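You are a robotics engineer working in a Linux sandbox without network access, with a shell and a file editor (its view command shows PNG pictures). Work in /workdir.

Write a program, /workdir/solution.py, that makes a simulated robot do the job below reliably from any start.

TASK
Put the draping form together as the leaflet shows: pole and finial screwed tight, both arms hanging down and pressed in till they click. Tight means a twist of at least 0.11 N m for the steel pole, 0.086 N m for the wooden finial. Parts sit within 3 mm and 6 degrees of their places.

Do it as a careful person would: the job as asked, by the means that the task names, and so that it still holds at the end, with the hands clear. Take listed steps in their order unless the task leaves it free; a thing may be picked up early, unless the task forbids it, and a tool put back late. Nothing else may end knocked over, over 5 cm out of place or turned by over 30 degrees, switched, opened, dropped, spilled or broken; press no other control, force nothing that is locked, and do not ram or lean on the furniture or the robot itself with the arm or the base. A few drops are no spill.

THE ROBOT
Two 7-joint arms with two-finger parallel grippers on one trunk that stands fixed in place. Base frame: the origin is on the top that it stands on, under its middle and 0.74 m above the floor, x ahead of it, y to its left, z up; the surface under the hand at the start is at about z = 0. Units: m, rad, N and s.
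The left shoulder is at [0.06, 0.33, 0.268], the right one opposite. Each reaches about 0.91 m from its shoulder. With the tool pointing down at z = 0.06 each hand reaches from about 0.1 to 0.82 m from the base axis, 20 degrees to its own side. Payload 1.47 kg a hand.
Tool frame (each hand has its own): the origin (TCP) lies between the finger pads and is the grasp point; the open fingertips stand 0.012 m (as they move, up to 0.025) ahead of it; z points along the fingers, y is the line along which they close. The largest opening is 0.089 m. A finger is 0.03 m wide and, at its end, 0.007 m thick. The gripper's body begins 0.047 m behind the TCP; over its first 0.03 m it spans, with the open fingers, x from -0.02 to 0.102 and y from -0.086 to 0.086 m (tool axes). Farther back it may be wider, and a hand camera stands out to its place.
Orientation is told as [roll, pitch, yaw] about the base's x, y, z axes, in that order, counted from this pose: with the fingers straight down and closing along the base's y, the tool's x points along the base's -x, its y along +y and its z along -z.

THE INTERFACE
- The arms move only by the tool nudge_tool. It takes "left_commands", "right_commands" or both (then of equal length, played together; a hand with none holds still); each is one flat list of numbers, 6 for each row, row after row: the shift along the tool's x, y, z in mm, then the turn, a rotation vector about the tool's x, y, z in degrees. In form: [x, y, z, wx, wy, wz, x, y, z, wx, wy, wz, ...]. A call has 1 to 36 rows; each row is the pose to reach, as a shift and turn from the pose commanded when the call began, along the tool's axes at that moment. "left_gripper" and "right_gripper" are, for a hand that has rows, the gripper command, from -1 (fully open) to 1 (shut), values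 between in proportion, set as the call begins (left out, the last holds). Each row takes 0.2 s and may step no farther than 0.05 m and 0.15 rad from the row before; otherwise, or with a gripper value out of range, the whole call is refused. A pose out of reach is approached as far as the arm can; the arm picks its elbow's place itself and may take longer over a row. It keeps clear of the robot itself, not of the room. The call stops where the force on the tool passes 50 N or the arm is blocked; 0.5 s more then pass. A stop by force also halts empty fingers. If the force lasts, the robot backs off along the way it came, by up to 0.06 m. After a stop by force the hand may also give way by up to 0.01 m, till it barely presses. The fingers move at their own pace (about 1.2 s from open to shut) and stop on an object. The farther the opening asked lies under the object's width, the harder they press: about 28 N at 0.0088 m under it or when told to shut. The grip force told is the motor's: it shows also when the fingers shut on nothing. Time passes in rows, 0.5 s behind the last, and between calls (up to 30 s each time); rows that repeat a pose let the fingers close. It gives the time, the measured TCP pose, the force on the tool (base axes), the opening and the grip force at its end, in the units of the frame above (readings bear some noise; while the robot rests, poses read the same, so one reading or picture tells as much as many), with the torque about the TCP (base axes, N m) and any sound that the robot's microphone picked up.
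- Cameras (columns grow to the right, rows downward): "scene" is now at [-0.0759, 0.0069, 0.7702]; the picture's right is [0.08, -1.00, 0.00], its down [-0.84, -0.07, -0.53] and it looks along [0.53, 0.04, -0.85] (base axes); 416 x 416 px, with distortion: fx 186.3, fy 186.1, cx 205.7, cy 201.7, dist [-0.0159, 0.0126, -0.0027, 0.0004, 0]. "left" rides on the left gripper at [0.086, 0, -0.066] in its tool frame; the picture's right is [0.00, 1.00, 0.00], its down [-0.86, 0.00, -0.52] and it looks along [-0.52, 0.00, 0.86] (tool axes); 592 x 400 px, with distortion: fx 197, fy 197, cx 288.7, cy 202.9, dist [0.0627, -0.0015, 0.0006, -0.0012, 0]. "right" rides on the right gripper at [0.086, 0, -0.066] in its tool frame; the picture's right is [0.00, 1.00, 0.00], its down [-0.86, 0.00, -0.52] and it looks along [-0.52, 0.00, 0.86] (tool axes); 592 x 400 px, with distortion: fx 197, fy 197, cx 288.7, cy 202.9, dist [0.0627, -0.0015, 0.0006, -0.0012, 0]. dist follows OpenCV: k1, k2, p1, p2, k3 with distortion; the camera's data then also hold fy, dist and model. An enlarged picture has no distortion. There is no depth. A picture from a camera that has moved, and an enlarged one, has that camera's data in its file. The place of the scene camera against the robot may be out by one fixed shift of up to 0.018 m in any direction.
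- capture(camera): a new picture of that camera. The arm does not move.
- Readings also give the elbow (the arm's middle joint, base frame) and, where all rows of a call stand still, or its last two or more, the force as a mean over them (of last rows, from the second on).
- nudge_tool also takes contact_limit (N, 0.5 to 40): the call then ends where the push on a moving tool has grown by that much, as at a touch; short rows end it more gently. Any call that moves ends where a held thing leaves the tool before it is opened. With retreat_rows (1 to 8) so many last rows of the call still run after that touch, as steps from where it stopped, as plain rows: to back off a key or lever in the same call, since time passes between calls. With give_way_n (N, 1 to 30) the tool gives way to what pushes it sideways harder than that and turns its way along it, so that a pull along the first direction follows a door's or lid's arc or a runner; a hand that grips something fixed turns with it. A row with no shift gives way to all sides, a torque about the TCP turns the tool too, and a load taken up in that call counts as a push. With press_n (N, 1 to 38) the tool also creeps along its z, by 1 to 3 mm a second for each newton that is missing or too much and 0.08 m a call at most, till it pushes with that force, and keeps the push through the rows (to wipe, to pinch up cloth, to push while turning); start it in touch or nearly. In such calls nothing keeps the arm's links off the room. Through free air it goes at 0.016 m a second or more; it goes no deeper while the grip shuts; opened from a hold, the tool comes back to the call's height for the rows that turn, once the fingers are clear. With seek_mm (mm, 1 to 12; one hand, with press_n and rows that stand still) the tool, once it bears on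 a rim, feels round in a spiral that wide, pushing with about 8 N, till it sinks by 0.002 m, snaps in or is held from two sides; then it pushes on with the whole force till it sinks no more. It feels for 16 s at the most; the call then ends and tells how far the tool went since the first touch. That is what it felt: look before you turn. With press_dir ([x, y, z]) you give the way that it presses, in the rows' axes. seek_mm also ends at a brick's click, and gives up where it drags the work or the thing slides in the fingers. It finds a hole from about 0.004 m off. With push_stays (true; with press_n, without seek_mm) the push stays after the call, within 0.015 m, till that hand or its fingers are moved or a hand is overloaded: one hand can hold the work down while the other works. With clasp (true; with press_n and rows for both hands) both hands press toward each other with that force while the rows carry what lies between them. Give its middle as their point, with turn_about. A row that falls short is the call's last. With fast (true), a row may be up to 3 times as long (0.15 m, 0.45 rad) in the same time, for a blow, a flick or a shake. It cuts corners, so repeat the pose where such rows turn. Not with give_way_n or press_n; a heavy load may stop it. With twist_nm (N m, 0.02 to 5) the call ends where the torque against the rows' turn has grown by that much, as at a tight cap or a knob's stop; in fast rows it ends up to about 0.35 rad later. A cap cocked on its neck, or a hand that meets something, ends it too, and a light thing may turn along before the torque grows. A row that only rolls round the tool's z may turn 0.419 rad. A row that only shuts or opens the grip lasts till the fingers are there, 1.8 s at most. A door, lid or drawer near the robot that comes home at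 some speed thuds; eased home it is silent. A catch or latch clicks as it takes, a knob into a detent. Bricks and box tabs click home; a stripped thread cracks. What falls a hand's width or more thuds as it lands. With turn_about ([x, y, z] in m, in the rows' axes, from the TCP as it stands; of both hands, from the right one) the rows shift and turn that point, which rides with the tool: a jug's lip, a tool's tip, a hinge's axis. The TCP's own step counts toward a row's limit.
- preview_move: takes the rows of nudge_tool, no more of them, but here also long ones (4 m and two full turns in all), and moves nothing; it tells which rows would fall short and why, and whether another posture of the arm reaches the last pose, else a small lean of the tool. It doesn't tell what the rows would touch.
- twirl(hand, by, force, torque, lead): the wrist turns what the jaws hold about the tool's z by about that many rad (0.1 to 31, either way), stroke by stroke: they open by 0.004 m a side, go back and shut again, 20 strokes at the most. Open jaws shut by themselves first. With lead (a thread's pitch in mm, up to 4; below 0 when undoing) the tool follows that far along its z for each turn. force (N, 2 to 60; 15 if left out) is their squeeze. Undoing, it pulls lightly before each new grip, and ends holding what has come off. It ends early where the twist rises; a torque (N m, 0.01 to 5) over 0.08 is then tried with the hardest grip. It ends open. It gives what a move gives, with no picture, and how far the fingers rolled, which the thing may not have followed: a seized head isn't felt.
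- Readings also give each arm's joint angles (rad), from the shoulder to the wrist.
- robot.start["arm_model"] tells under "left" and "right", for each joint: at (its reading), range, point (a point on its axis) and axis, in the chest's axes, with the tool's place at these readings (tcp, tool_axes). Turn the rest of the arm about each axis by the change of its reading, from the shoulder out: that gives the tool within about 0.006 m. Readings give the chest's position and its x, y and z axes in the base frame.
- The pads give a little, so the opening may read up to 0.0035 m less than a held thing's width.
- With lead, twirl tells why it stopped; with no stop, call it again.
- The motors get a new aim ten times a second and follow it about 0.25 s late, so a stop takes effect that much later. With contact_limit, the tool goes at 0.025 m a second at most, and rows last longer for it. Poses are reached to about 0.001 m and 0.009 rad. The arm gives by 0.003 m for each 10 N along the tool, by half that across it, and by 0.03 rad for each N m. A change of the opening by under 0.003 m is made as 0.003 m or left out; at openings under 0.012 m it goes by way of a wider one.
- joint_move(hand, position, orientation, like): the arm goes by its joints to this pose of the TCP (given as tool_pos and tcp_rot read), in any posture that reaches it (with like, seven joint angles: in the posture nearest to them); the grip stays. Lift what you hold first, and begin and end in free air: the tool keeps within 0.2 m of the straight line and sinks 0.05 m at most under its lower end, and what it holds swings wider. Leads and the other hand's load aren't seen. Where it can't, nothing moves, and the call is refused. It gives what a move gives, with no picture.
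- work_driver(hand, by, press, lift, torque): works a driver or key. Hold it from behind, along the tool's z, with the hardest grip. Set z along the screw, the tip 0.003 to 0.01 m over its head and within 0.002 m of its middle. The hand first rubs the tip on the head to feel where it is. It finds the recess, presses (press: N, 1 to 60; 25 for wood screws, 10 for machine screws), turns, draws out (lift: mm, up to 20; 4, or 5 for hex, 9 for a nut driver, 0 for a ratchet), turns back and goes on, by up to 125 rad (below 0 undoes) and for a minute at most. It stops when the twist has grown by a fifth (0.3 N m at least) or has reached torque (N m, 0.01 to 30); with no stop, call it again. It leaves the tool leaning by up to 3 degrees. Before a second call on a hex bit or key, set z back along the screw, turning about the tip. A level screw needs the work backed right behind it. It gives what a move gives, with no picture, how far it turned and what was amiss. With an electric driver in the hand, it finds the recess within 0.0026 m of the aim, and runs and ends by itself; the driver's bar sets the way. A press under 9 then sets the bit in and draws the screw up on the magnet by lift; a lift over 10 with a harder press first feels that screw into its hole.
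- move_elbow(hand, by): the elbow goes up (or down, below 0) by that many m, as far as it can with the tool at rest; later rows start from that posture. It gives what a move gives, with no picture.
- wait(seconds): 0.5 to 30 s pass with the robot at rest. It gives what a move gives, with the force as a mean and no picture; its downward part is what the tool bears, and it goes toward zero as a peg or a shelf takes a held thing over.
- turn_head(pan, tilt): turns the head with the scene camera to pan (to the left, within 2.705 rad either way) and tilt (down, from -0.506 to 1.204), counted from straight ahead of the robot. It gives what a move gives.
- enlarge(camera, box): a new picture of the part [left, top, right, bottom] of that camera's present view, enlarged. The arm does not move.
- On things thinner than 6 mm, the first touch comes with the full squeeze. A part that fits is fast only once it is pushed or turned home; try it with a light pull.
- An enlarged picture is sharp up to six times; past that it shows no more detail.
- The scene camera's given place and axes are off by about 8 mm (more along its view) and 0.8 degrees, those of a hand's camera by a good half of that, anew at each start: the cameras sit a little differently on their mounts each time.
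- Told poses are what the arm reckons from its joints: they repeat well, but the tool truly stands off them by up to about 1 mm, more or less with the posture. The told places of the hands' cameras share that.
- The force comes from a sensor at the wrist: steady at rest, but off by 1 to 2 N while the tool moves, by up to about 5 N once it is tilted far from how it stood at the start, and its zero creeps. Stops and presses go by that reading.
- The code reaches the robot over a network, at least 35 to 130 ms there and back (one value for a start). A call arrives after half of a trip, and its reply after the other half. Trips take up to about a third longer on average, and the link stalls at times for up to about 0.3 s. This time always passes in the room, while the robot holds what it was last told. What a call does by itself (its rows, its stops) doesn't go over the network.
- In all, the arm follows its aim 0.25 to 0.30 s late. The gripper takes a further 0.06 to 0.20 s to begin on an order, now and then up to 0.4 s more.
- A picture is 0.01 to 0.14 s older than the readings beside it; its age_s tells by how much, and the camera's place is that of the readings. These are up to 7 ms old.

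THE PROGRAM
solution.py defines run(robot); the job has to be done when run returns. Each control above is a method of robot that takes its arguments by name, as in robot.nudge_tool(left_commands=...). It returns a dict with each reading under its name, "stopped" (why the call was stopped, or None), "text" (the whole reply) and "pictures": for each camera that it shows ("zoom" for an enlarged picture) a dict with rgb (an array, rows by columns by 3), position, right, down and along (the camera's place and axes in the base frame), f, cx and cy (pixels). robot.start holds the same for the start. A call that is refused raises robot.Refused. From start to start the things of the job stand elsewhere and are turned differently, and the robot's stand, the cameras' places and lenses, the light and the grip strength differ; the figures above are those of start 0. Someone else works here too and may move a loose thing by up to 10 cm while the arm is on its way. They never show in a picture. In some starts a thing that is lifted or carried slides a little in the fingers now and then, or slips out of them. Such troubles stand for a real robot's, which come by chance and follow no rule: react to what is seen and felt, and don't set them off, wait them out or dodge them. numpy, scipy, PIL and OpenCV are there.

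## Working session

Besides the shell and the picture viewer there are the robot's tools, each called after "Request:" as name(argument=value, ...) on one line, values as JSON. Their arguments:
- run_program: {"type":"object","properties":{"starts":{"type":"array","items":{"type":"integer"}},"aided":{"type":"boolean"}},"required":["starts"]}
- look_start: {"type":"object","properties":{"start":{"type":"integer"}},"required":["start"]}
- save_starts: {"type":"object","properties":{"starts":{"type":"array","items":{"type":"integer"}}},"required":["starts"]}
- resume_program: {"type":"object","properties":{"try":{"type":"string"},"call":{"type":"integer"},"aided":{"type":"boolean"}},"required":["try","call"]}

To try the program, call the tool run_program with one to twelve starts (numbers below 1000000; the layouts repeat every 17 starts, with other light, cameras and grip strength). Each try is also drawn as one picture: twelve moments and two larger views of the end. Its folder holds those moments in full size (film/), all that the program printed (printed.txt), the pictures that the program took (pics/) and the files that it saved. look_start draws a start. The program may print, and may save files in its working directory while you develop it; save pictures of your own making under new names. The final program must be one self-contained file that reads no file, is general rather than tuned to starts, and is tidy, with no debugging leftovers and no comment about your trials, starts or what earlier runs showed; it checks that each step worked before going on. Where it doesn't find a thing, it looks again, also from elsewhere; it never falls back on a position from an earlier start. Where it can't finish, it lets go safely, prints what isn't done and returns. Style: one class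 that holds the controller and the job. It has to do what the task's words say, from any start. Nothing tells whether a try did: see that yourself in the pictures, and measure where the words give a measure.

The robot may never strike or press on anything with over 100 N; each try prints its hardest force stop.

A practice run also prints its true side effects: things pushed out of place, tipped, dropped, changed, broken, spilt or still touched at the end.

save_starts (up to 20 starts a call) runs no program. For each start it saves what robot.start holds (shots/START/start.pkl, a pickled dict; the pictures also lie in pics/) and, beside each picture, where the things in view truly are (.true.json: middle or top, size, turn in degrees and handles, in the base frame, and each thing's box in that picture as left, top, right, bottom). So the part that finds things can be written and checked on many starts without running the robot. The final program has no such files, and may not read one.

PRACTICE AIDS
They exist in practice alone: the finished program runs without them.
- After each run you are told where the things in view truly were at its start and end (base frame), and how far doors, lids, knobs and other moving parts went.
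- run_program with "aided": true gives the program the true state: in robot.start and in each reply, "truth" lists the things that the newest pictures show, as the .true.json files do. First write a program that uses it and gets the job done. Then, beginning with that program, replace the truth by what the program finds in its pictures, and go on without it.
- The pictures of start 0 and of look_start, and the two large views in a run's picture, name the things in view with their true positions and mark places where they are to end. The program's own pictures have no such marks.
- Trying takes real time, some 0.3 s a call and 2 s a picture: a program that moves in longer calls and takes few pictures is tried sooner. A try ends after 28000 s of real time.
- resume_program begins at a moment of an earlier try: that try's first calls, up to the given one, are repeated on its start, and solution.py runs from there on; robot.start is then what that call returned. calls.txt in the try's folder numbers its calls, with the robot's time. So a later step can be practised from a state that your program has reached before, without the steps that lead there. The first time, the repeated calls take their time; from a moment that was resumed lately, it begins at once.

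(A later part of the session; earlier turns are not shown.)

```bash
cd /workdir && cat src/60_job*
```

```text
    # ---- The stack ----

    def grips(self, name):
        return self.arm_grips(name) if name.startswith('arm') else GRIPS[name]

    def awkward(self, name):
        """Whether a part could hardly be taken as it lies, once all before it are put together."""
        if name == 'finial' and self.things[name][2, 2] < 0.96:
            return True
        later = {**dict.fromkeys(ORDER[:ORDER.index(name)]), 'outline': self.things['foot']}
        return not any(cost < 5 for cost, _, _ in self.pick_options(name, self.grips(name), things=later)[:1])

    def make_room(self):
        """While the form is still low, stands the finial up and moves the parts that would later be out of reach."""
        for name in ('finial', 'plate', 'arm 1', 'arm 2'):
            if self.holder(name):
                self.put_down(self.holder(name), self.any_rest(name))
            if self.things[name] is not None and self.awkward(name):
                self.inspect(name)
                if name == 'finial':
                    self.stand_up(name)
                if (name.startswith('arm') or self.things[name][2, 2] > 0.96) and self.awkward(name):
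                    self.bring_near(name)

    def bring_near(self, name):
        grips = self.grips(name) + (self.arm_grips(name, (-.045, -.03, -.015, -.135)) if name.startswith('arm') else [])
        if not self.relocate(name, grips, [shift(-self.things[name][:3, 3]) @ self.things[name]]):
            self.draw_out(name)

    def any_rest(self, name):
        """All attitudes in which a load may be set down; a disc that leans a little settles by itself."""
        rests = list(self.kind(name).rests)
        if name.startswith('arm'):
            return [turn(X * angle) @ rests[0] for angle in AROUND[::2]]
        if name in TURNOVERS:
            rests += tipped(10, 20)
        return rests + [inverse(rest) for rest in rests[1:]] if name in TIPPING and name != 'torso' else rests[:1]

    def on_seat(self, name):
        """Whether a part of the stack sits in its place, or on its thread, although it is not counted so yet."""
        error = inverse(self.seat(name)) @ self.things[name]
        return (np.linalg.norm(error[:2, 3]) < 0.006 and error[2, 2] > 0.98
                and -0.004 < error[2, 3] < (SEATS[name][2] if name in THREADS else 0.004))

    def fetch(self, name):
        """Takes a part of the stack, unless a hand has it already, and carries it over its seat; gives the hand.

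        A part that is found on its thread is only taken hold of. For another one found in its place there is no hand."""
        hand = self.holder(name)
        if hand is not None and self.load_pose(hand)[2, 2] < 0.9:
            self.put_down(hand, self.any_rest(name))
            hand = None
        if hand is None:
            self.inspect(name)
            if self.on_seat(name) and name not in THREADS:
                return None
            if not self.stand_up(name):
                raise Setback(f'the {name} could not be stood up')
            choice = self.choose_grip(name, GRIPS[name], lambda hand, hold, **changes: self.seat_plan(
                hand, name, hold, AROUND[::2], **changes))
            if choice is None:
                self.bring_near(name)
                raise Setback(f'the {name} was out of reach')
            hand, grip = choice
            if self.on_seat(name):
                self.straddle(hand, name, grip)
                self.clasp(hand, name, self.things[name], grip.width)
                self.things[name] = None
                return hand
            self.take(hand, name, grip)
            self.mark(name + '_taken')
        if self.approach(hand, *self.seat_plan(hand, name, self.held[hand][1])) is None:
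            raise Setback(f'the {name} cannot be brought to its seat')
        self.rest(hand)
        self.look_at_load(hand)
        return hand

    def thread_on(self, hand, play):
        """Lines the load up with its seat and lowers it; it has to come within this play of the seat."""
        name = self.held[hand][0]
        entry = SEATS[name][2]
        for height in (self.gap(hand), entry + 0.008):
            self.hover(hand, height)
            tip = place(self.seat(name), entry * Z + self.mouth(hand))
            base = place(self.things['torso'], PARTS['torso'].points) if 'torso' in self.form else self.form_points()
            self.line_up(hand, [self.zoom(hand, base), self.zoom(hand, [tip, self.load_pose(hand)[:3, 3]], 0.03)])
        self.hover(hand, entry + 0.004)
        if name == 'ring':
            self.feel_down(hand, POLE_SHOULDER + 0.008, 0.002)
            self.line_up(hand, [self.zoom(hand, self.form_points())])
            self.hover(hand, POLE_SHOULDER + 0.004)
        self.feel_down(hand, -0.002, play + 0.002)

    def settle(self, name):
        """Counts a part as being on its seat."""
        self.things[name] = frame(self.seat(name)[:3, 3], self.seat(name)[:3, 2], self.things[name][:3, 1])
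        self.form.append(name)

    def stack(self, name):
        hand = self.fetch(name)
        if hand is not None:
            self.thread_on(hand, 0.006)
            self.let_go(hand, SEATS[name][2] + 0.03 if name in ('ring', 'cage') else 0.07)
        self.settle(name)

    def true_up(self, hand):
        """Catches the thread of a load that sits askew in the fingers, and takes it anew along its axis."""
        name, hold = self.held[hand]
        if angle_between(hold[:3, 2], -Z) < 2 * DEG and abs(hold[0, 3]) < 0.002:
            return
        axis = shift(self.load_pose(hand)[:3, 3])
        for _ in range(4):
            self.glide(hand, axis @ turn(-Z * 0.2) @ inverse(axis) @ self.aims[hand])
        pose = frame(self.load_pose(hand)[:3, 3], Z, self.tool(hand)[:3, 1])
        grasp = pose @ GRIPS[name][0].tools[0]
        self.set_opening(hand, GRIPS[name][0].width + PLAY)
        self.glide(hand, grasp, step=0.005, rest=1)
        self.steer(hand, (0, 0, 0), grasp[:3, 3])
        self.held[hand] = name, inverse(self.tool(hand)) @ pose
        self.note('trued up', angle_between(hold[:3, 2], -Z) / DEG, hold[:3, 3] / MM)

    def stroke(self, hand, pitch):
        """Turns what is between the fingers a quarter turn along its thread, backward if the pitch is below zero.

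        Longer strokes would swing the elbow about. Gives the way along the thread, and whether the twist rose."""
        arm, sense = self.arms[hand], np.sign(pitch)
        wound = sense * self.joints(hand)[6] * np.sign(arm.axes[6] @ arm.tool[:3, 2])
        if wound > 0.8:
            self.glide(hand, self.aims[hand] @ turn(-Z * sense * (wound - 0.4)))
        begun = self.aims[hand]
        reply = self.call('twirl', hand=hand, by=1.6 * sense, force=60, torque=0.07 if pitch > 0 else 0.4, lead=pitch)
        self.aims[hand] = self.tool(hand)
        self.note('twirl', reply['stopped'], reply['fingers rolled'], self.tool(hand)[:3, 3], self.joints(hand), self.opening(hand), self.force(hand))
        if self.opening(hand) < 0.005:
            raise Setback('there is nothing to turn between the fingers')
        advance = abs(reply['fingers rolled']) * pitch * MM / (2 * np.pi)
        self.glide(hand, shift(-advance * Z) @ begun)
        return advance, bool(reply['stopped'])

    def screw_down(self, hand, pitch):
        """Lets the load stand on its thread and turns it down till it is snug; where it jams early, it is turned back."""
        self.true_up(hand)
        name = self.held[hand][0]
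        least = min(0.8 * THREADS[name], self.gap(hand) - 0.0025)
        self.things[name], self.held[hand] = self.load_pose(hand), None
        self.dropped.add(name)
        way = jams = 0
        while way < THREADS[name] + 3 * pitch * MM and jams < 6:
            advance, snug = self.stroke(hand, pitch)
            way, jams = way + advance, jams + snug
            if snug and way >= least:
                return self.settle(name)
            if snug and jams % 2 == 0:
                way += sum(self.stroke(hand, -pitch)[0] for _ in range(3))
        raise Setback(f'the {name} did not take its thread')

    def screw_pole(self):
        if 'pole' not in self.form:
            hand = self.fetch('pole')
            if self.gap(hand) > SEATS['pole'][2]:
                self.thread_on(hand, 0.007)
            self.screw_down(hand, 1.25)
            self.set_opening(hand, 0.032)
            self.slide(hand, 0.07 * Z, rest=1)
            self.look_at_form(hand)

    def tighten_pole(self):
        """Takes the pole by its collar and swings the hand round it till the twist is well over what is asked."""
        axis = shift(self.things['pole'][:3, 3])
        swings = [axis @ turn(-Z * angle) @ inverse(axis) for angle in (0, 0.3, 0.6)]
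        grasps = np.concatenate([self.things['pole'] @ grip.tools for grip in GRIPS['collar']])
        away = [unit(grasp[:3, 2] * (-1, -1, 0)) * 0.05 + 0.04 * Z for grasp in grasps]
        tracks = [[shift(back) @ grasp, shift(back / 3) @ grasp] + [swing @ grasp for swing in swings]
                  + [swings[-1] @ shift(back) @ grasp] for grasp, back in zip(grasps, away)]

        def situations(hand, **changes):
            return [self.situation(hand, .047, **changes)] + [self.situation(hand, .047, touching=self.form, **changes)] * 5

        hand = min(HANDS, key=lambda hand: self.rate(hand, tracks, situations(hand, other=None))[1].min())
        self.set_opening(hand, 0.047)
        index = self.approach(hand, tracks, situations(hand))
        if index is None:
            raise Setback('the collar of the pole is out of reach')
        near, grasp = inverse(self.things['foot']) @ np.array(tracks[index][1:3])
        for _ in range(8):
            self.glide(hand, self.things['foot'] @ near, rest=1)
            self.look_at_form(hand)
            twist = self.wrench(hand, self.things['foot'] @ grasp)
            if twist >= 0.14:
                break
        self.slide(hand, unit(self.tool(hand)[:3, 2] * (-1, -1, 0)) * 0.05 + 0.04 * Z)
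        if twist < 0.14:
            raise Setback('the pole did not get tight')

    def wrench(self, hand, grasp):
        """One swing of the hand round the pole, with the collar between the fingers; gives the twist that it reached.

        The sensor's zero creeps, so it is read before and after."""
        axis = shift(self.things['pole'][:3, 3])
        self.glide(hand, grasp, step=0.005, rest=1, contact_limit=6)
        self.steer(hand, (0, 0, 0), grasp[:3, 3])
        twists, unloaded = np.zeros(2), self.resting_twist(hand)
        self.set_opening(hand, 0)
        while len(twists) < 17 and (twists > 0.15).sum() < 4 and twists[-2:].min() < 0.21:
            self.glide(hand, axis @ turn(-Z * 0.04) @ inverse(axis) @ self.aims[hand], rest=1)
            twists = np.r_[twists, self.twist_on_pole(hand) - unloaded]
        self.set_opening(hand, 0.047)
        creep = np.linspace(0, self.resting_twist(hand) - unloaded, len(twists))
        self.note('collar', twists, creep[-1], self.force(hand))
        return np.sort(twists - creep)[-2]

    def twist_on_pole(self, hand):
        """The torque on the tool about the pole's axis."""
        return (self.now[hand + '_torque'] + np.cross((self.tool(hand) - self.things['pole'])[:3, 3], self.force(hand)))[2]

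    def resting_twist(self, hand):
        twists = []
        for _ in range(3):
            self.rest(hand)
            twists.append(self.twist_on_pole(hand))
        return np.mean(twists)

    def hold_plan(self, hand, grips, **changes):
        """Tracks that bring the fingers straight on to the torso, and their situations."""
        torso = changes.get('things', self.things)['torso']
        tools = np.concatenate([torso @ grip.tools for grip in grips])
        opening = (grips[0].width + PLAY) * (grips[0].width > 0)
        close = self.situation(hand, opening, None, self.form, **changes)
        return (np.array([[tool @ shift(0, 0, -back) for back in (0.075, 0.035, 0)] for tool in tools]),
                [self.situation(hand, opening, None, **changes), close, close])

    @staticmethod
    def penalties(grips):
        return np.concatenate([np.full(len(grip.tools), grip.penalty) for grip in grips])

    def spun(self, angle):
        """Where the torso and all that it carries would be after a spin about the pole."""
        change = self.things['torso'] @ turn(Z * angle) @ inverse(self.things['torso'])
        return {name: change @ self.things[name] for name in self.form[self.form.index('torso'):]}

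    def pole_tip(self):
        """The point of the torso that rests on the tip of the pole, about which it rocks and spins."""
        return place(self.things['torso'], SEATS['torso'][2] * Z)

    def upper_guess(self, spread, angle=0.0, offset=np.zeros(3)):
        """The torso and all that it carries, as one thing to be fitted."""
        upper = self.joint_guess(self.spun(angle), spread)
        upper.pose, upper.pivot = shift(offset) @ upper.pose, shift(self.pole_tip() + offset)
        return upper

    def move_upper(self, torso):
        change = torso @ inverse(self.things['torso'])
        self.things.update({name: change @ pose for name, pose in self.spun(0).items()})

    def look_at_torso(self, hand):
        """Finds how the torso stands and how far it has spun on the pole."""
        view = self.zoom(hand, place(self.things['torso'], PARTS['torso'].points), 0.015)
        spread, reaches = (1.5, 1.5, .5, 1.2, 1.2, 6), (30, 20, 14, 8, 4, 2.5)
        upper = self.best_fit([view], [self.upper_guess(spread, angle * DEG)
                                       for angle in sorted(range(-84, 90, 12), key=abs)], reaches)
        if upper.score < 0.55:
            angles = 0, bearing((inverse(self.things['torso']) @ upper.pose)[:3, 0])
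            upper = self.best_fit([view], [upper] + [self.upper_guess(spread, angle, 0.008 * heading(side))
                                                     for angle in angles for side in AROUND[::3]], reaches)
        self.note('upper', upper.score, upper.count, (upper.pose - self.things['torso'])[:3, 3] / MM, rotation_vector(upper.pose @ inverse(self.things['torso'])) / DEG)
        if upper.score < 0.35:
            raise Setback('the torso is not where it was')
        self.move_upper(upper.pose)

    def hold_torso(self, hand):
        """Takes the torso by the neck, with the jaws closing along the line of the shoulders."""
        grips = GRIPS['neck']
        self.set_opening(hand, grips[0].width + PLAY)
        tracks, situations = self.hold_plan(hand, grips)
        index = self.go_to_best(hand, tracks, situations, self.penalties(grips))
        if index is None:
            raise Setback('the torso cannot be held')
        grasp = inverse(self.things['torso']) @ tracks[index][-1]
        self.glide(hand, tracks[index][0], rest=1)
        self.look_at_torso(hand)
        goal = self.things['torso'] @ grasp
        if angle_between(goal[:3, 1], tracks[index][-1][:3, 1]) > 15 * DEG:
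            raise Setback('the torso has spun')
        self.glide(hand, goal @ shift(0, 0, -0.04))
        self.glide(hand, goal, step=0.005, rest=1, contact_limit=4)
        self.steer(hand, (0, 0, 0), goal[:3, 3])
        self.set_opening(hand, 0)
        self.note('holding', index, self.opening(hand), self.force(hand))

    def bar_shoulder(self, hand, drop):
        """Puts the shut fingers in the way of the torso's shoulder, so that it cannot spin on the pole
        when the other hand, having come down by the drop, turns the finial."""
        self.set_opening(hand, 0)
        tracks, situations = self.hold_plan(hand, GRIPS['stop'], other=self.swept_balls(OTHER[hand], drop))
        index = self.go_to_best(hand, tracks, situations)
        if index is None:
            raise Setback('the torso cannot be kept from spinning')
        self.glide(hand, tracks[index][1])
        self.glide(hand, tracks[index][2], step=0.005, contact_limit=3)
        self.note('bar', index)

    def release_torso(self, hand):
        self.set_opening(hand, self.opening(hand) + PLAY)
        self.glide(hand, self.aims[hand] @ shift(0, 0, -0.075))

    def swept_balls(self, hand, drop):
        """The balls of an arm whose hand spins about its axis, this far below where it is."""
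        balls = self.hand_balls(0.036)[0]
        balls = np.vstack([np.c_[place(shift(0, 0, drop) @ turn(Z * angle), balls[:, :3]), balls[:, 3]]
                           for angle in AROUND[::2]])
        return self.standing_balls(hand, balls=balls)

    def reach_finial(self, angle):
        """Puts the open fingers of a hand round the finial on the torso, with room to turn by an angle; gives the hand."""
        tools = self.things['finial'] @ GRIPS['finial'][0].tools
        tracks = np.array([[shift(0, 0, .05) @ tool] + [tool @ turn(-Z * angle * share) for share in np.linspace(0, 1, 6)]
                           + [shift(0, 0, .05) @ tool @ turn(-Z * angle)] for tool in tools])

        def situations(hand, **changes):
            close = self.situation(hand, .049, None, self.form, **changes)
            return [self.situation(hand, .049, None, **changes)] + [close] * 7

        hand = min((hand for hand in HANDS if self.held[hand] is None),
                   key=lambda hand: self.rate(hand, tracks, situations(hand, other=None))[1].min())
        self.set_opening(hand, .049)
        index = self.approach(hand, tracks, situations(hand))
        if index is None:
            raise Setback('the finial is out of reach')
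        before = self.things['finial']
        self.glide(hand, tracks[index][0], rest=1)
        self.look_at_torso(hand)
        grasp = shift((self.things['finial'] - before)[:3, 3]) @ tracks[index][1]
        self.glide(hand, grasp, step=0.005, rest=1, contact_limit=4)
        self.steer(hand, (0, 0, 0), grasp[:3, 3])
        return hand

    def leave_finial(self, hand):
        self.set_opening(hand, 0.049)
        self.slide(hand, 0.05 * Z, rest=1)
        self.look_at_torso(hand)

    def screw_finial(self):
        if 'finial' in self.form:
            hand = self.reach_finial(-1.6)
            self.bar_shoulder(OTHER[hand], 0)
            any(self.stroke(hand, 1.0)[1] for _ in range(8))
        else:
            hand = self.fetch('finial')
            self.bar_shoulder(OTHER[hand], self.gap(hand))
            if self.gap(hand) > SEATS['finial'][2]:
                self.look_at_load(hand)
                self.thread_on(hand, 0.007)
            self.mark('finial_on')
            self.screw_down(hand, 1.0)
        twist = self.tighten_finial(hand)
        self.leave_finial(hand)
        self.back_off(OTHER[hand])
        if twist < 0.115:
            raise Setback('the finial did not get tight')

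    def tighten_finial(self, hand):
        """Turns the snug finial on in small steps till the twist is well over what is asked; gives the twist."""
        twists, unloaded = [0.0, 0.0], self.rest(hand)[hand + '_torque'][2]
        self.set_opening(hand, 0)
        while len(twists) < 24 and min(twists[-2:]) < 0.135:
            self.glide(hand, self.aims[hand] @ turn(Z * 0.04), rest=1)
            twists.append(self.now[hand + '_torque'][2] - unloaded)
        self.note('finial twists', np.array(twists))
        return sorted(twists)[-2]
```

Request:
run_program(starts=[128,129,130,131,132])

```text
start 128: the program ran to its end; ended at 1689 s after 907 calls; force stops 0; side effects: none; picture: runs/068_start128/film.png
truly, at the start (base frame, m): cast iron foot middle [0.316, -0.084, 0.022], turned -147.0 degrees; ring pincushion middle [0.362, 0.118, 0.012], turned -50.0 degrees; skirt cage middle [0.248, 0.269, 0.039], turned -77.0 degrees; linen torso middle [0.549, -0.103, 0.131], turned -72.0 degrees; neck plate middle [0.441, 0.003, 0.005], turned 30.0 degrees; steel pole middle [0.136, 0.173, 0.119], turned -47.0 degrees; wooden finial middle [0.287, 0.069, 0.015], turned 72.0 degrees; padded arm middle [0.458, -0.34, 0.016], turned 128.0 degrees; padded arm middle [0.389, -0.255, 0.016], turned 124.0 degrees; draping form leaflet middle [0.514, 0.303, 0.133], turned -69.0 degrees; peg block middle [0.157, 0.151, 0.015], turned -47.0 degrees
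truly, at the end (base frame, m): cast iron foot middle [0.316, -0.084, 0.022], turned -147.0 degrees; ring pincushion middle [0.316, -0.084, 0.058], turned -50.0 degrees; skirt cage middle [0.316, -0.084, 0.131], turned -132.0 degrees; linen torso middle [0.315, -0.083, 0.302], turned -112.0 degrees; neck plate middle [0.316, -0.084, 0.42], turned -62.0 degrees; wooden finial middle [0.316, -0.084, 0.445], turned -23.0 degrees; padded arm middle [0.29, -0.154, 0.28], turned -22.0 degrees; padded arm middle [0.344, -0.014, 0.28], turned 158.0 degrees
the cage: the cage slipped out of the fingers
the cage: the cage slipped out of the fingers
the torso: the torso slipped out of the fingers
The draping form is put together.

start 129: the program ran to its end; ended at 1681 s after 851 calls; force stops 0; side effects: none; picture: runs/068_start129/film.png
truly, at the start (base frame, m): cast iron foot middle [0.188, -0.13, 0.022], turned 68.0 degrees; ring pincushion middle [0.398, -0.001, 0.012], turned -177.0 degrees; skirt cage middle [0.186, 0.255, 0.039], turned -83.0 degrees; linen torso middle [0.518, -0.11, 0.131], turned -66.0 degrees; neck plate middle [0.253, -0.289, 0.005], turned -78.0 degrees; steel pole middle [0.109, 0.119, 0.119], turned -78.0 degrees; wooden finial middle [0.214, 0.047, 0.013], turned -104.0 degrees; padded arm middle [0.464, -0.392, 0.016], turned 69.0 degrees; padded arm middle [0.449, -0.259, 0.016], turned 88.0 degrees; draping form leaflet middle [0.514, 0.303, 0.133], turned -69.0 degrees; peg block middle [0.115, 0.09, 0.015], turned -78.0 degrees
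truly, at the end (base frame, m): cast iron foot middle [0.197, -0.133, 0.022], turned 31.0 degrees; ring pincushion middle [0.196, -0.134, 0.058], turned 107.0 degrees; skirt cage middle [0.197, -0.133, 0.131], turned -124.0 degrees; linen torso middle [0.196, -0.132, 0.302], turned -124.0 degrees; neck plate middle [0.197, -0.133, 0.42], turned -83.0 degrees; steel pole middle [0.197, -0.133, 0.133], turned -142.0 degrees; wooden finial middle [0.196, -0.133, 0.445], turned -149.0 degrees; padded arm middle [0.154, -0.195, 0.28], turned -34.0 degrees; padded arm middle [0.238, -0.07, 0.28], turned 146.0 degrees
The draping form is put together.

start 130: the program ran to its end; ended at 1677 s after 957 calls; force stops 0; side effects: none; picture: runs/068_start130/film.png
truly, at the start (base frame, m): cast iron foot middle [0.348, -0.016, 0.022], turned -51.0 degrees; ring pincushion middle [0.373, 0.14, 0.012], turned -54.0 degrees; skirt cage middle [0.272, 0.295, 0.039], turned -69.0 degrees; linen torso middle [0.541, -0.092, 0.131], turned 55.0 degrees; neck plate middle [0.222, -0.107, 0.005], turned 2.0 degrees; steel pole middle [0.195, 0.184, 0.119], turned -54.0 degrees; wooden finial middle [0.188, 0.01, 0.015], turned -95.0 degrees; padded arm middle [0.452, -0.359, 0.016], turned 75.0 degrees; padded arm middle [0.406, -0.223, 0.016], turned 135.0 degrees; draping form leaflet middle [0.474, 0.356, 0.133], turned -65.0 degrees; peg block middle [0.213, 0.16, 0.015], turned -54.0 degrees
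truly, at the end (base frame, m): cast iron foot middle [0.347, -0.016, 0.022], turned -52.0 degrees; ring pincushion middle [0.348, -0.016, 0.058], turned -90.0 degrees; skirt cage middle [0.347, -0.016, 0.131], turned 116.0 degrees; linen torso middle [0.347, -0.016, 0.302], turned 73.0 degrees; neck plate middle [0.347, -0.015, 0.42], turned 0.0 degrees; wooden finial middle [0.347, -0.015, 0.445], turned 34.0 degrees; padded arm middle [0.324, -0.088, 0.281], turned -17.0 degrees; padded arm middle [0.368, 0.056, 0.28], turned 163.0 degrees
making room: the finial is not where it was
the torso: the torso slipped out of the fingers
The draping form is put together.

start 131: the program ran to its end; ended at 1091 s after 817 calls; force stops 0; side effects: none; picture: runs/068_start131/film.png
truly, at the start (base frame, m): cast iron foot middle [0.168, 0.111, 0.022], turned -85.0 degrees; ring pincushion middle [0.393, 0.217, 0.012], turned -101.0 degrees; skirt cage middle [0.448, 0.41, 0.039], turned -103.0 degrees; linen torso middle [0.437, -0.048, 0.131], turned 126.0 degrees; neck plate middle [0.233, -0.023, 0.005], turned 19.0 degrees; steel pole middle [0.272, 0.369, 0.119], turned -113.0 degrees; wooden finial middle [0.308, 0.223, 0.015], turned -8.0 degrees; padded arm middle [0.203, -0.209, 0.016], turned 87.0 degrees; padded arm middle [0.258, -0.169, 0.016], turned 73.0 degrees; peg block middle [0.26, 0.341, 0.015], turned -113.0 degrees; draping form leaflet middle [0.69, 0.29, 0.133], turned -117.0 degrees
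truly, at the end (base frame, m): cast iron foot middle [0.147, 0.166, 0.022], turned -85.0 degrees; ring pincushion middle [0.393, 0.217, 0.012], turned -101.0 degrees; skirt cage middle [0.448, 0.41, 0.039], turned -103.0 degrees; linen torso middle [0.437, -0.048, 0.131], turned 126.0 degrees; neck plate middle [0.233, -0.023, 0.005], turned 19.0 degrees; steel pole middle [0.272, 0.369, 0.119], turned -113.0 degrees; wooden finial middle [0.308, 0.223, 0.015], turned -8.0 degrees; padded arm middle [0.203, -0.209, 0.016], turned 87.0 degrees; padded arm middle [0.258, -0.169, 0.016], turned 73.0 degrees
finding the parts: the left camera could not be checked against the foot
finding the parts: the right camera could not be checked against the foot
finding the parts: the right camera could not be checked against the foot
finding the parts: the right camera could not be checked against the foot
finding the parts: the right camera could not be checked against the foot
finding the parts: the right camera could not be checked against the foot
finding the parts: the right camera could not be checked against the foot
finding the parts: the right camera could not be checked against the foot
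finding the parts: the right camera could not be checked against the foot
finding the parts: the right camera could not be checked against the foot
finding the parts: the right camera could not be checked against the foot
finding the parts: the right camera could not be checked against the foot
finding the parts: the right camera could not be checked against the foot
finding the parts: the right camera could not be checked against the foot
Not done: finding the parts, making room, screwing the pole on, tightening the pole, the pincushion, the cage, making room, the torso, the neck plate, the finial, the first arm, the second arm, setting the torso straight

start 132: the program ran to its end; ended at 1688 s after 993 calls; force stops 0; side effects: none; picture: runs/068_start132/film.png
truly, at the start (base frame, m): cast iron foot middle [0.204, 0.064, 0.022], turned 147.0 degrees; ring pincushion middle [0.431, -0.018, 0.012], turned -178.0 degrees; skirt cage middle [0.419, 0.403, 0.039], turned -87.0 degrees; linen torso middle [0.416, -0.205, 0.131], turned 125.0 degrees; neck plate middle [0.421, 0.065, 0.005], turned 19.0 degrees; steel pole middle [0.275, 0.304, 0.119], turned -125.0 degrees; wooden finial middle [0.291, 0.226, 0.015], turned 108.0 degrees; padded arm middle [0.075, -0.181, 0.016], turned 28.0 degrees; padded arm middle [0.185, -0.205, 0.016], turned 56.0 degrees; peg block middle [0.258, 0.28, 0.015], turned -125.0 degrees; draping form leaflet middle [0.677, 0.15, 0.133], turned -114.0 degrees
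truly, at the end (base frame, m): cast iron foot middle [0.207, 0.067, 0.022], turned 144.0 degrees; ring pincushion middle [0.206, 0.067, 0.058], turned -163.0 degrees; skirt cage middle [0.207, 0.067, 0.131], turned -161.0 degrees; linen torso middle [0.208, 0.068, 0.302], turned 132.0 degrees; neck plate middle [0.209, 0.067, 0.42], turned -24.0 degrees; steel pole middle [0.207, 0.067, 0.133], turned -153.0 degrees; wooden finial middle [0.208, 0.067, 0.445], turned -64.0 degrees; padded arm middle [0.157, 0.123, 0.281], turned -138.0 degrees; padded arm middle [0.259, 0.013, 0.28], turned 42.0 degrees
setting the torso straight: the torso still leans
setting the torso straight: the torso still leans
The draping form is put together.
```

```bash
cd /workdir && cat src/35_finding* | head -330
```

```text
    # ---- Finding things ----

    @staticmethod
    def likeness(view, colour):
        """How near each pixel comes to a colour, from 0 to 1. The bluest part of the picture is taken for the table."""
        if not hasattr(view, 'tints'):
            red, green, blue = np.log(cv2.GaussianBlur(view.rgb.astype(np.float32), (0, 0), 0.8) + 4).transpose(2, 0, 1)
            tints = np.dstack([red - green, blue - green, green])
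            view.tints = tints - np.median(tints[blue - red >= np.percentile(blue - red, 75)], axis=0)
        middle, spread = np.array(COLOURS[colour], np.float32)
        return 1 / (1 + ((((view.tints - middle) / spread) ** 2).sum(axis=2) / 5) ** 3)

    def sample(self, view, image, points, outside=0.0):
        """The values of an image of this view where these points of the room appear."""
        spots = self.pixels(view.lens, place(inverse(self.eye(view)), points)).clip(-9, 9999)
        return ndimage.map_coordinates(image, np.moveaxis(spots, -1, 0)[::-1], order=0, cval=outside)

    def covered(self, view, names=()):
        """The part of a picture that the robot or one of the named things takes up."""
        mask, inward = np.zeros(view.rgb.shape[:2], np.uint8), inverse(self.eye(view))
        ball = unit(np.random.default_rng(0).normal(size=(150, 3)))
        clouds = [centre + radius * ball for centre, radius in zip(*view.balls)]
        for cloud in clouds + [place(self.things[name], self.kind(name).points) for name in names]:
            cloud = place(inward, cloud)
            if cloud[:, 2].min() > 0.02:
                cv2.fillConvexPoly(mask, cv2.convexHull(self.pixels(view.lens, cloud).astype(np.int32)), 1)
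        return mask > 0

    def find_table(self, view):
        """Finds the table's top. The room's walls run along its far edge and its right one."""
        votes = np.where(self.covered(view), 0, (self.likeness(view, 'table') > 0.5) - 0.15).astype(np.float32)
        steps = np.arange(-1.3, 1.3, 0.01)
        grid = np.dstack([*np.meshgrid(steps, steps), np.zeros((len(steps),) * 2)])
        best = -np.inf
        for angle in np.arange(-140, -39, 1.5) * DEG:
            sums = cv2.boxFilter(self.sample(view, votes, place(turn(Z * angle), grid)), -1,
                                 tuple(np.rint(TABLE_SIZE / 0.01).astype(int).tolist()), borderType=cv2.BORDER_CONSTANT)
            if sums.max() > best:
                best, self.table = sums.max(), turn(Z * angle) @ shift(grid.reshape(-1, 3)[sums.argmax()])
        right, far = TABLE_SIZE / 2
        self.walls = [box((-2, far, 0), (2, 2, 2), self.table), box((right + 0.05, -2, 0), (2, 2, 2), self.table)]

    def on_table(self, spots, margin=0.0):
        return (np.abs(place(inverse(self.table), spots)[..., :2]) < TABLE_SIZE / 2 - margin).all(axis=-1)

    def attitudes(self, name):
        """All the ways in which a thing can rest on the table with its middle over the origin.

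        The torso and the pincushion stand upright unless they have had a fall."""
        kind, poses = self.kind(name), []
        for rest in kind.rests[:1] if name in ('torso', 'ring') and name not in self.dropped else kind.rests:
            span = kind.period if abs(rest[2, 2]) > 0.999 else 2 * np.pi
            reach = np.linalg.norm(place(rest, kind.points - kind.middle)[:, :2], axis=1).max()
            count = int(span * reach / (2.5 * kind.grain)) + 1
            poses += [self.resting(name, turn(Z * span * index / count) @ rest, np.zeros(3)) for index in range(count)]
        return poses

    def colours(self, name):
        """The colours that a thing may show; a fall can turn up the wooden base of the pincushion."""
        return [self.kind(name).colour] + ['wood'] * (name == 'ring' and name in self.dropped)

    def tint(self, view, name):
        """How near each pixel comes to one of a thing's colours."""
        return np.max([self.likeness(view, colour) for colour in self.colours(name)], axis=0)

    def colour_map(self, view, name, scale):
        """Where a picture looks like a thing; what is known to be something else is left undecided.

        Bare steel has little colour of its own, so it has to stand out from what is round it as well."""
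        likeness = self.tint(view, name)
        if self.kind(name).colour == 'steel':
            around = cv2.medianBlur(view.rgb, 2 * int(np.clip(0.02 * scale, 2, 60)) + 1)
            step = np.log(cv2.GaussianBlur(view.rgb.astype(np.float32), (0, 0), 0.8) + 4) - np.log(around + np.float32(4))
            likeness *= 1 - np.exp(-((step[..., 0] - step[..., 2]) / 0.13) ** 2 - (step[..., 1] / 0.22) ** 2)
        others = [other for other, pose in self.things.items() if pose is not None and other != name
                  and self.kind(other).colour in (*self.colours(name), 'paper') and self.kind(other).colour != 'steel']
        return np.where(self.covered(view, others), 0.2, likeness).astype(np.float32)

    def placements(self, view, name, colours, spots, blur):
        """Poses at these spots of the table in which a thing matches the colours and the edges, the best first."""
        kind, inward, found = self.kind(name), inverse(self.eye(view)), []
        soft = cv2.GaussianBlur(cv2.dilate(colours, np.ones((int(blur) + 1,) * 2)), (0, 0), blur / 2)
        wide = cv2.dilate(soft, np.ones((int(blur * (1 + 2 * kind.radius / kind.grain)),) * 2))
        for attitude in self.attitudes(name):
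            left = spots[self.sample(view, wide, spots + place(attitude, kind.middle)) > 0.4]
            for number, least in ((3, 0.15), (12, 0.25), (48, 0.3)):
                shade = self.sample(view, soft, left[:, None] + place(attitude, kind.samples[:number]), 0.2).mean(axis=1)
                left, shade = left[shade > least], shade[shade > least]
            for _ in range(3):
                if not len(left):
                    break
                best = left[shade.argmax()]
                near = np.linalg.norm(left - best, axis=1) < 0.08
                tried = np.flatnonzero(near)[np.argsort(-shade[near])[:200]]
                edge, share, normals = self.outline(view, kind.skin, inward @ shift(best) @ attitude, spacing=3 * blur)
                if len(edge) > 8:
                    ends = place(attitude, kind.skin.edges[edge, :2])
                    points = place(inward, (ends[:, 0] + share[:, None] * (ends[:, 1] - ends[:, 0]))[:, None] + left[tried])
                    contrast = self.contrast(view, self.pixels(view.lens, points), normals, blur)
                    merit = shade[tried] * np.minimum(contrast / 0.4, 1).mean(axis=0)
                    found.append((merit.max(), shift(left[tried[merit.argmax()]]) @ attitude))
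                left, shade = left[~near], shade[~near]
        return [pose for _, pose in sorted(found, key=lambda item: -item[0])]

    def search(self, view, name, middle=(0.3, 0, 0), reach=0.75):
        """Guesses at where a thing lies within reach of a point of the table, the best first."""
        kind = self.kind(name)
        scale = view.lens[0, 0] / np.linalg.norm(self.eye(view)[:3, 3] - middle)
        blur = float(np.clip(np.rint(0.6 * kind.grain * scale), 1, 12))
        colours = self.colour_map(view, name, scale)
        steps = np.arange(-reach, reach, kind.grain)
        spots = np.stack(np.meshgrid(steps + middle[0], steps + middle[1], [0]), -1).reshape(-1, 3)
        spots, guesses = spots[self.on_table(spots, 0 if name in self.dropped else 0.04)], []
        for pose in self.perches(view, name) or self.placements(view, name, colours, spots, blur):
            rivals = [guess for guess in guesses
                      if np.linalg.norm(place(guess.pose, kind.middle) - place(pose, kind.middle)) < 0.6 * kind.radius]
            if len(guesses) < 12 and len(rivals) < 4 and all(
                    np.linalg.norm(rotation_vector(inverse(rival.pose) @ pose)) > 0.5 for rival in rivals):
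                guesses.append(self.loose_guess(name, pose))
        for guess in guesses:
            self.fit([view], [guess], [max(step * blur, 2.5) for step in (4, 2.5, 1.5, 0.8, 0)])
            guess.merit = guess.score * self.distinctness(view, guess, colours, blur) * self.likelihood([view], guess)
        return sorted(guesses, key=lambda guess: -guess.merit)

    def distinctness(self, view, guess, colours, blur):
        """How much more a picture has a thing's colour within the guess's outline than just outside it."""
        kind, inward = self.kind(guess.names[0]), inverse(self.eye(view)) @ guess.pose
        mask = np.zeros(colours.shape, np.uint8)
        corners = self.pixels(view.lens, place(inward, kind.points)).clip(-9999, 9999)
        cv2.fillConvexPoly(mask, cv2.convexHull(corners.astype(np.int32)), 1)
        rim = cv2.dilate(mask, np.ones((int(8 * blur) + 1,) * 2)) > cv2.dilate(mask, np.ones((int(2 * blur) + 1,) * 2))
        inside = self.sample(view, cv2.dilate(colours, np.ones((3, 3))), place(guess.pose, kind.samples), 0.2).mean()
        return np.sqrt(max(inside - colours[rim].sum() / max(rim.sum(), 1), 0))

    def likelihood(self, views, guess):
        """Less than one for a part that lies otherwise than such parts are laid out, or than its colours tell."""
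        name, upness = guess.names[0], guess.pose[2, 2]
        if name == 'ring' and abs(upness) > 0.9:
            top = place(guess.pose, [0.018 * heading(angle) + 0.024 * Z * (upness > 0) for angle in AROUND])
            velvet, wood = (sum(self.sample(view, self.likeness(view, colour), top).sum() for view in views)
                            for colour in ('velvet', 'wood'))
            return 1 if (wood > velvet) == (upness < 0) else 0.6
        if name == 'ring':
            crest = place(guess.pose, 0.026 * unit(guess.pose[2, :3] * (1, 1, 0)) + np.outer((0.003, 0.019), Z))
            base, cushion = sum(self.sample(view, self.likeness(view, 'velvet'), crest) for view in views)
            return 0.9 if cushion > base + 0.1 else 0.5
        return 1 if name.split()[0] in ('arm', 'finial') or upness > 0.99 else 0.8

    def perches(self, view, name):
        """The pose of the pole on a peg of its block, as a list that is empty unless the picture shows it there."""
        if name != 'pole' or self.things.get('block') is None:
            return []
        pole = self.best_fit([view], [self.loose_guess(name, self.things['block'] @ shift(along, 0, .016))
                                      for along in (-.03, .03)], (14, 8, 4, 2.5))
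        return [pole.pose] * int(pole.score > 0.5 and pole.count > 15)

    def loose_guess(self, name, pose):
        """A guess for a thing that rests on the table; on its side, the pincushion gives a little."""
        kind = self.kind(name)
        if name.startswith('arm'):
            pivot = shift(place(pose @ LIMB, (0, 0, -.075))) @ turn(Z * bearing((pose @ LIMB)[:3, 2]))
            return self.guess(name, pose, (5, 5, .3, 12, 0, 4), pivot=pivot)
        spread = ((.3, 0, 0, 5 * (kind.period > 0)) if abs(pose[2, 2]) > 0.99
                  else (3, 5, 5, 8) if name == 'ring' else (.5, 3, 3, 8))
        return self.guess(name, pose, (kind.grain / MM * 2,) * 2 + spread)

    def overview(self, vantage, scale=3):
        """A picture of the table from the head, or of a part of it from a hand held high; None if there is none."""
        if vantage not in self.overviews:
            camera, spot = vantage
            for hand in HANDS:
                if hand != camera:
                    self.park(hand)
            if spot is None:
                view = self.panorama(camera, [(x, y, z) for x in (0, .75) for y in (-.6, .6) for z in (0, .27)], scale)
            else:
                lookouts = self.lookouts(np.array(spot), (.48, .54), np.array([62, 74, 86]) * DEG, AROUND)
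                view = None if self.held[camera] else self.look_at(camera, np.array(spot), .25, lookouts, THINGS)
            self.overviews[vantage] = view
        return self.overviews[vantage]

    def locate(self, names):
        """Looks for things all over the table: from the head, and from the hands for as long as one is in doubt."""
        merits = dict.fromkeys(names, 0.35)
        self.things.update(dict.fromkeys(names))
        self.lost |= set(names)
        for vantage in VANTAGES:
            doubtful = [name for name in names if merits[name] < 0.6]
            view = self.overview(vantage) if doubtful else None
            for name in doubtful if view is not None else ():
                for guess in self.search(view, name)[:1]:
                    self.note('  located', vantage[0], name, guess.merit, guess.pose[:3, 3])
                    if guess.merit > merits[name]:
                        merits[name], self.things[name] = guess.merit, guess.pose
        self.lost -= set(names)

    def confirmed(self, view, name):
        """A thing's pose as fitted anew to a picture, and whether the picture agrees with it; None if it can't tell."""
        guess = self.loose_guess(name, self.things[name])
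        self.fit([view], [guess], (14, 8, 4, 2.5))
        return guess.pose, None if guess.count < 12 or 0.3 < guess.score < 0.55 else guess.score > 0.3

    def loose(self):
        return [name for name in THINGS if self.things.get(name) is not None and name not in self.form]

    def align_head(self):
        """Finds how the head's camera really sits, from the foot as a hand's camera has measured it."""
        view = self.overview(VANTAGES[0])
        for seen in self.search(view, 'foot', self.things['foot'][:3, 3], 0.07)[:1]:
            self.mounts['scene'] = inverse(view.told) @ shift((self.things['foot'] - seen.pose)[:3, 3]) @ self.eye(view)
            self.fit([view], [self.guess('foot', self.things['foot'], np.zeros(6))], camera='scene')

    def survey(self):
        """Finds the table and all that is on it, and checks the cameras against each other."""
        self.find_table(self.capture('scene'))
        self.lost, self.overviews = set(THINGS), {}
        for hand in HANDS:
            self.slide(hand, Z * max(0.45 - self.tool(hand)[2, 3], 0), step=0.04)
        self.call('turn_head', pan=0, tilt=1.0)
        self.lenses['scene'] = self.call('capture', camera='scene')['pictures']['scene']
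        self.locate(['foot'])
        if self.things['foot'] is None:
            raise Setback('the foot was not found')
        middle = self.things['foot'][:3, 3]
        view = self.look_from_near(middle, 0.16, 0, ['foot'])
        for guess in self.search(view, 'foot', middle, 0.07)[:1] if view is not None else ():
            self.things['foot'] = guess.pose
            self.align_head()
        self.locate(THINGS[1:])
        self.mark('located')
        if any(self.things[name] is None for name in ('leaflet', 'torso', 'pole', 'cage')):
            raise Setback('not all of the tall things were found')
        for hand in HANDS:
            self.calibrate(hand)
        self.align_head()
        self.locate(THINGS[1:])

    def refresh(self):
        """Checks in a new picture from the head that all is where it was, and looks for what is not."""
        self.overviews = {}
        view = self.overview(VANTAGES[0], scale=2)
        self.overviews = {}
        form = self.form_guess((6, 6, .5, 0, 0, 0))
        self.fit([view], [form])
        moved = [name for name in THINGS if name not in self.form and self.holder(name) is None
                 and (self.things[name] is None or self.confirmed(view, name)[1] is False)]
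        self.note('refresh', form.score, form.count, (form.pose - self.things['foot'])[:3, 3] / MM, moved)
        if form.count > 30 and form.score < 0.45:
            self.find_form()
        elif form.count > 30 and np.linalg.norm((form.pose - self.things['foot'])[:3, 3]) > 0.007:
            self.move_form(form.pose)
        self.locate(moved)

    def find_form(self):
        stack = {name: self.things.pop(name) for name in self.form}
        self.locate(['foot'])
        found = self.things['foot']
        self.things.update(stack)
        if found is None:
            raise Setback('the foot was not found')
        self.move_form(found)
        view = 'torso' in self.form and self.look_from_near(place(self.things['torso'], 0.16 * Z), 0.1, 0, self.form)
        if view:
            self.look_at_torso(view.camera)

    def inspect(self, name):
        """Measures from close by, and from two sides, where a loose thing is and how it lies."""
        self.things[name] = None if self.things[name] is None else self.find_lying(name)
        if self.things[name] is None and name in self.dropped:
            self.things[name] = self.find_caught(name)
        if self.things[name] is None:
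            self.dropped.add(name)
            raise Setback(f'the {name} was not found')

    def find_lying(self, name):
        """The pose of a thing on the table, near where it is thought to be; None if it is not there.

        Two pictures of something slender agree only if it may float a little, as the cameras' distances are not exact."""
        kind, views, guesses = self.kind(name), [], []
        for reach in (0.12, 0.04):
            middle = place(self.things[name], kind.middle)
            view = self.look_from_near(middle, kind.radius, 0.8 * reach - 0.01, [name, 'block'], *views)
            if view is None:
                break
            if not views:
                self.update_neighbours(view, name)
            views.append(view)
            guesses += [guess for guess in self.search(view, name, middle * (1, 1, 0), reach)[:4] if guess.merit > 0.2]
            if not guesses:
                break
            self.things[name] = guesses[0].pose
        for guess in guesses:
            guess.spread[2] = max(guess.spread[2], {'finial': 5, 'pole': 5, 'arm': 2}.get(name.split()[0], 0) * MM)
            room = self.distances(place(guess.pose, kind.points), self.scenery({name: None}))[:, :-1].min()
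            if name in self.dropped and room < 0:
                guess.spread[2:5] = np.maximum(guess.spread[2:5], (5 * MM, 6 * DEG, 6 * DEG))
            self.fit(views, [guess], (30, 20, 14, 8, 4, 2.5))
        best = max((guess for guess in guesses if guess.count > 30), default=None,
                   key=lambda guess: (guess.score + guess.worst) * self.likelihood(views, guess))
        best = best and self.polish(views, best)
        self.note('inspected', name, np.array([guess.score for guess in guesses] + [0]), best and best.worst, best and best.pose[:3, 3], best and best.pose[:3, 2])
        if best is None or best.worst <= 0.4:
            return None
        height = place(best.pose, kind.points)[:, 2].min()
        return shift(-height * Z) @ best.pose if name.startswith('arm') and abs(height) < 0.0035 else best.pose

    def most_coloured(self, views, name, spots):
        """Of some points of the room, the one that has a part's colour in the most pictures."""
        kind, votes = self.kind(name), []
        for view in views:
            blur = 0.4 * kind.radius * view.lens[0, 0] / np.linalg.norm(self.eye(view)[:3, 3] - spots.mean(axis=0))
            votes.append(self.sample(view, cv2.GaussianBlur(self.likeness(view, kind.colour), (0, 0), blur), spots))
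        return spots[np.sort(votes, axis=0)[-3:].prod(axis=0).argmax()]

    def views_of(self, spot, size, elevations=(25, 40, 55)):
        """Up to two close pictures of a spot on or near the form, from different sides."""
        views = []
        for _ in range(2):
            view = self.look_from_near(spot, size, 0.03, self.form, *views, elevations=elevations)
            views += [view] * (view is not None)
        return views

    def hiding_places(self, name):
        """Pictures and guesses for a part that is not on the table: on its seat, or wherever its colour shows."""
        kind = self.kind(name)
        if name in SEATS and SEATS[name][0] in self.form:
            spot = place(self.seat(name), kind.middle)
            views = self.views_of(spot, kind.radius)
            yield views, [self.guess(name, self.seat(name) @ shift(0, 0, height) @ turn(Z * kind.period * share),
```

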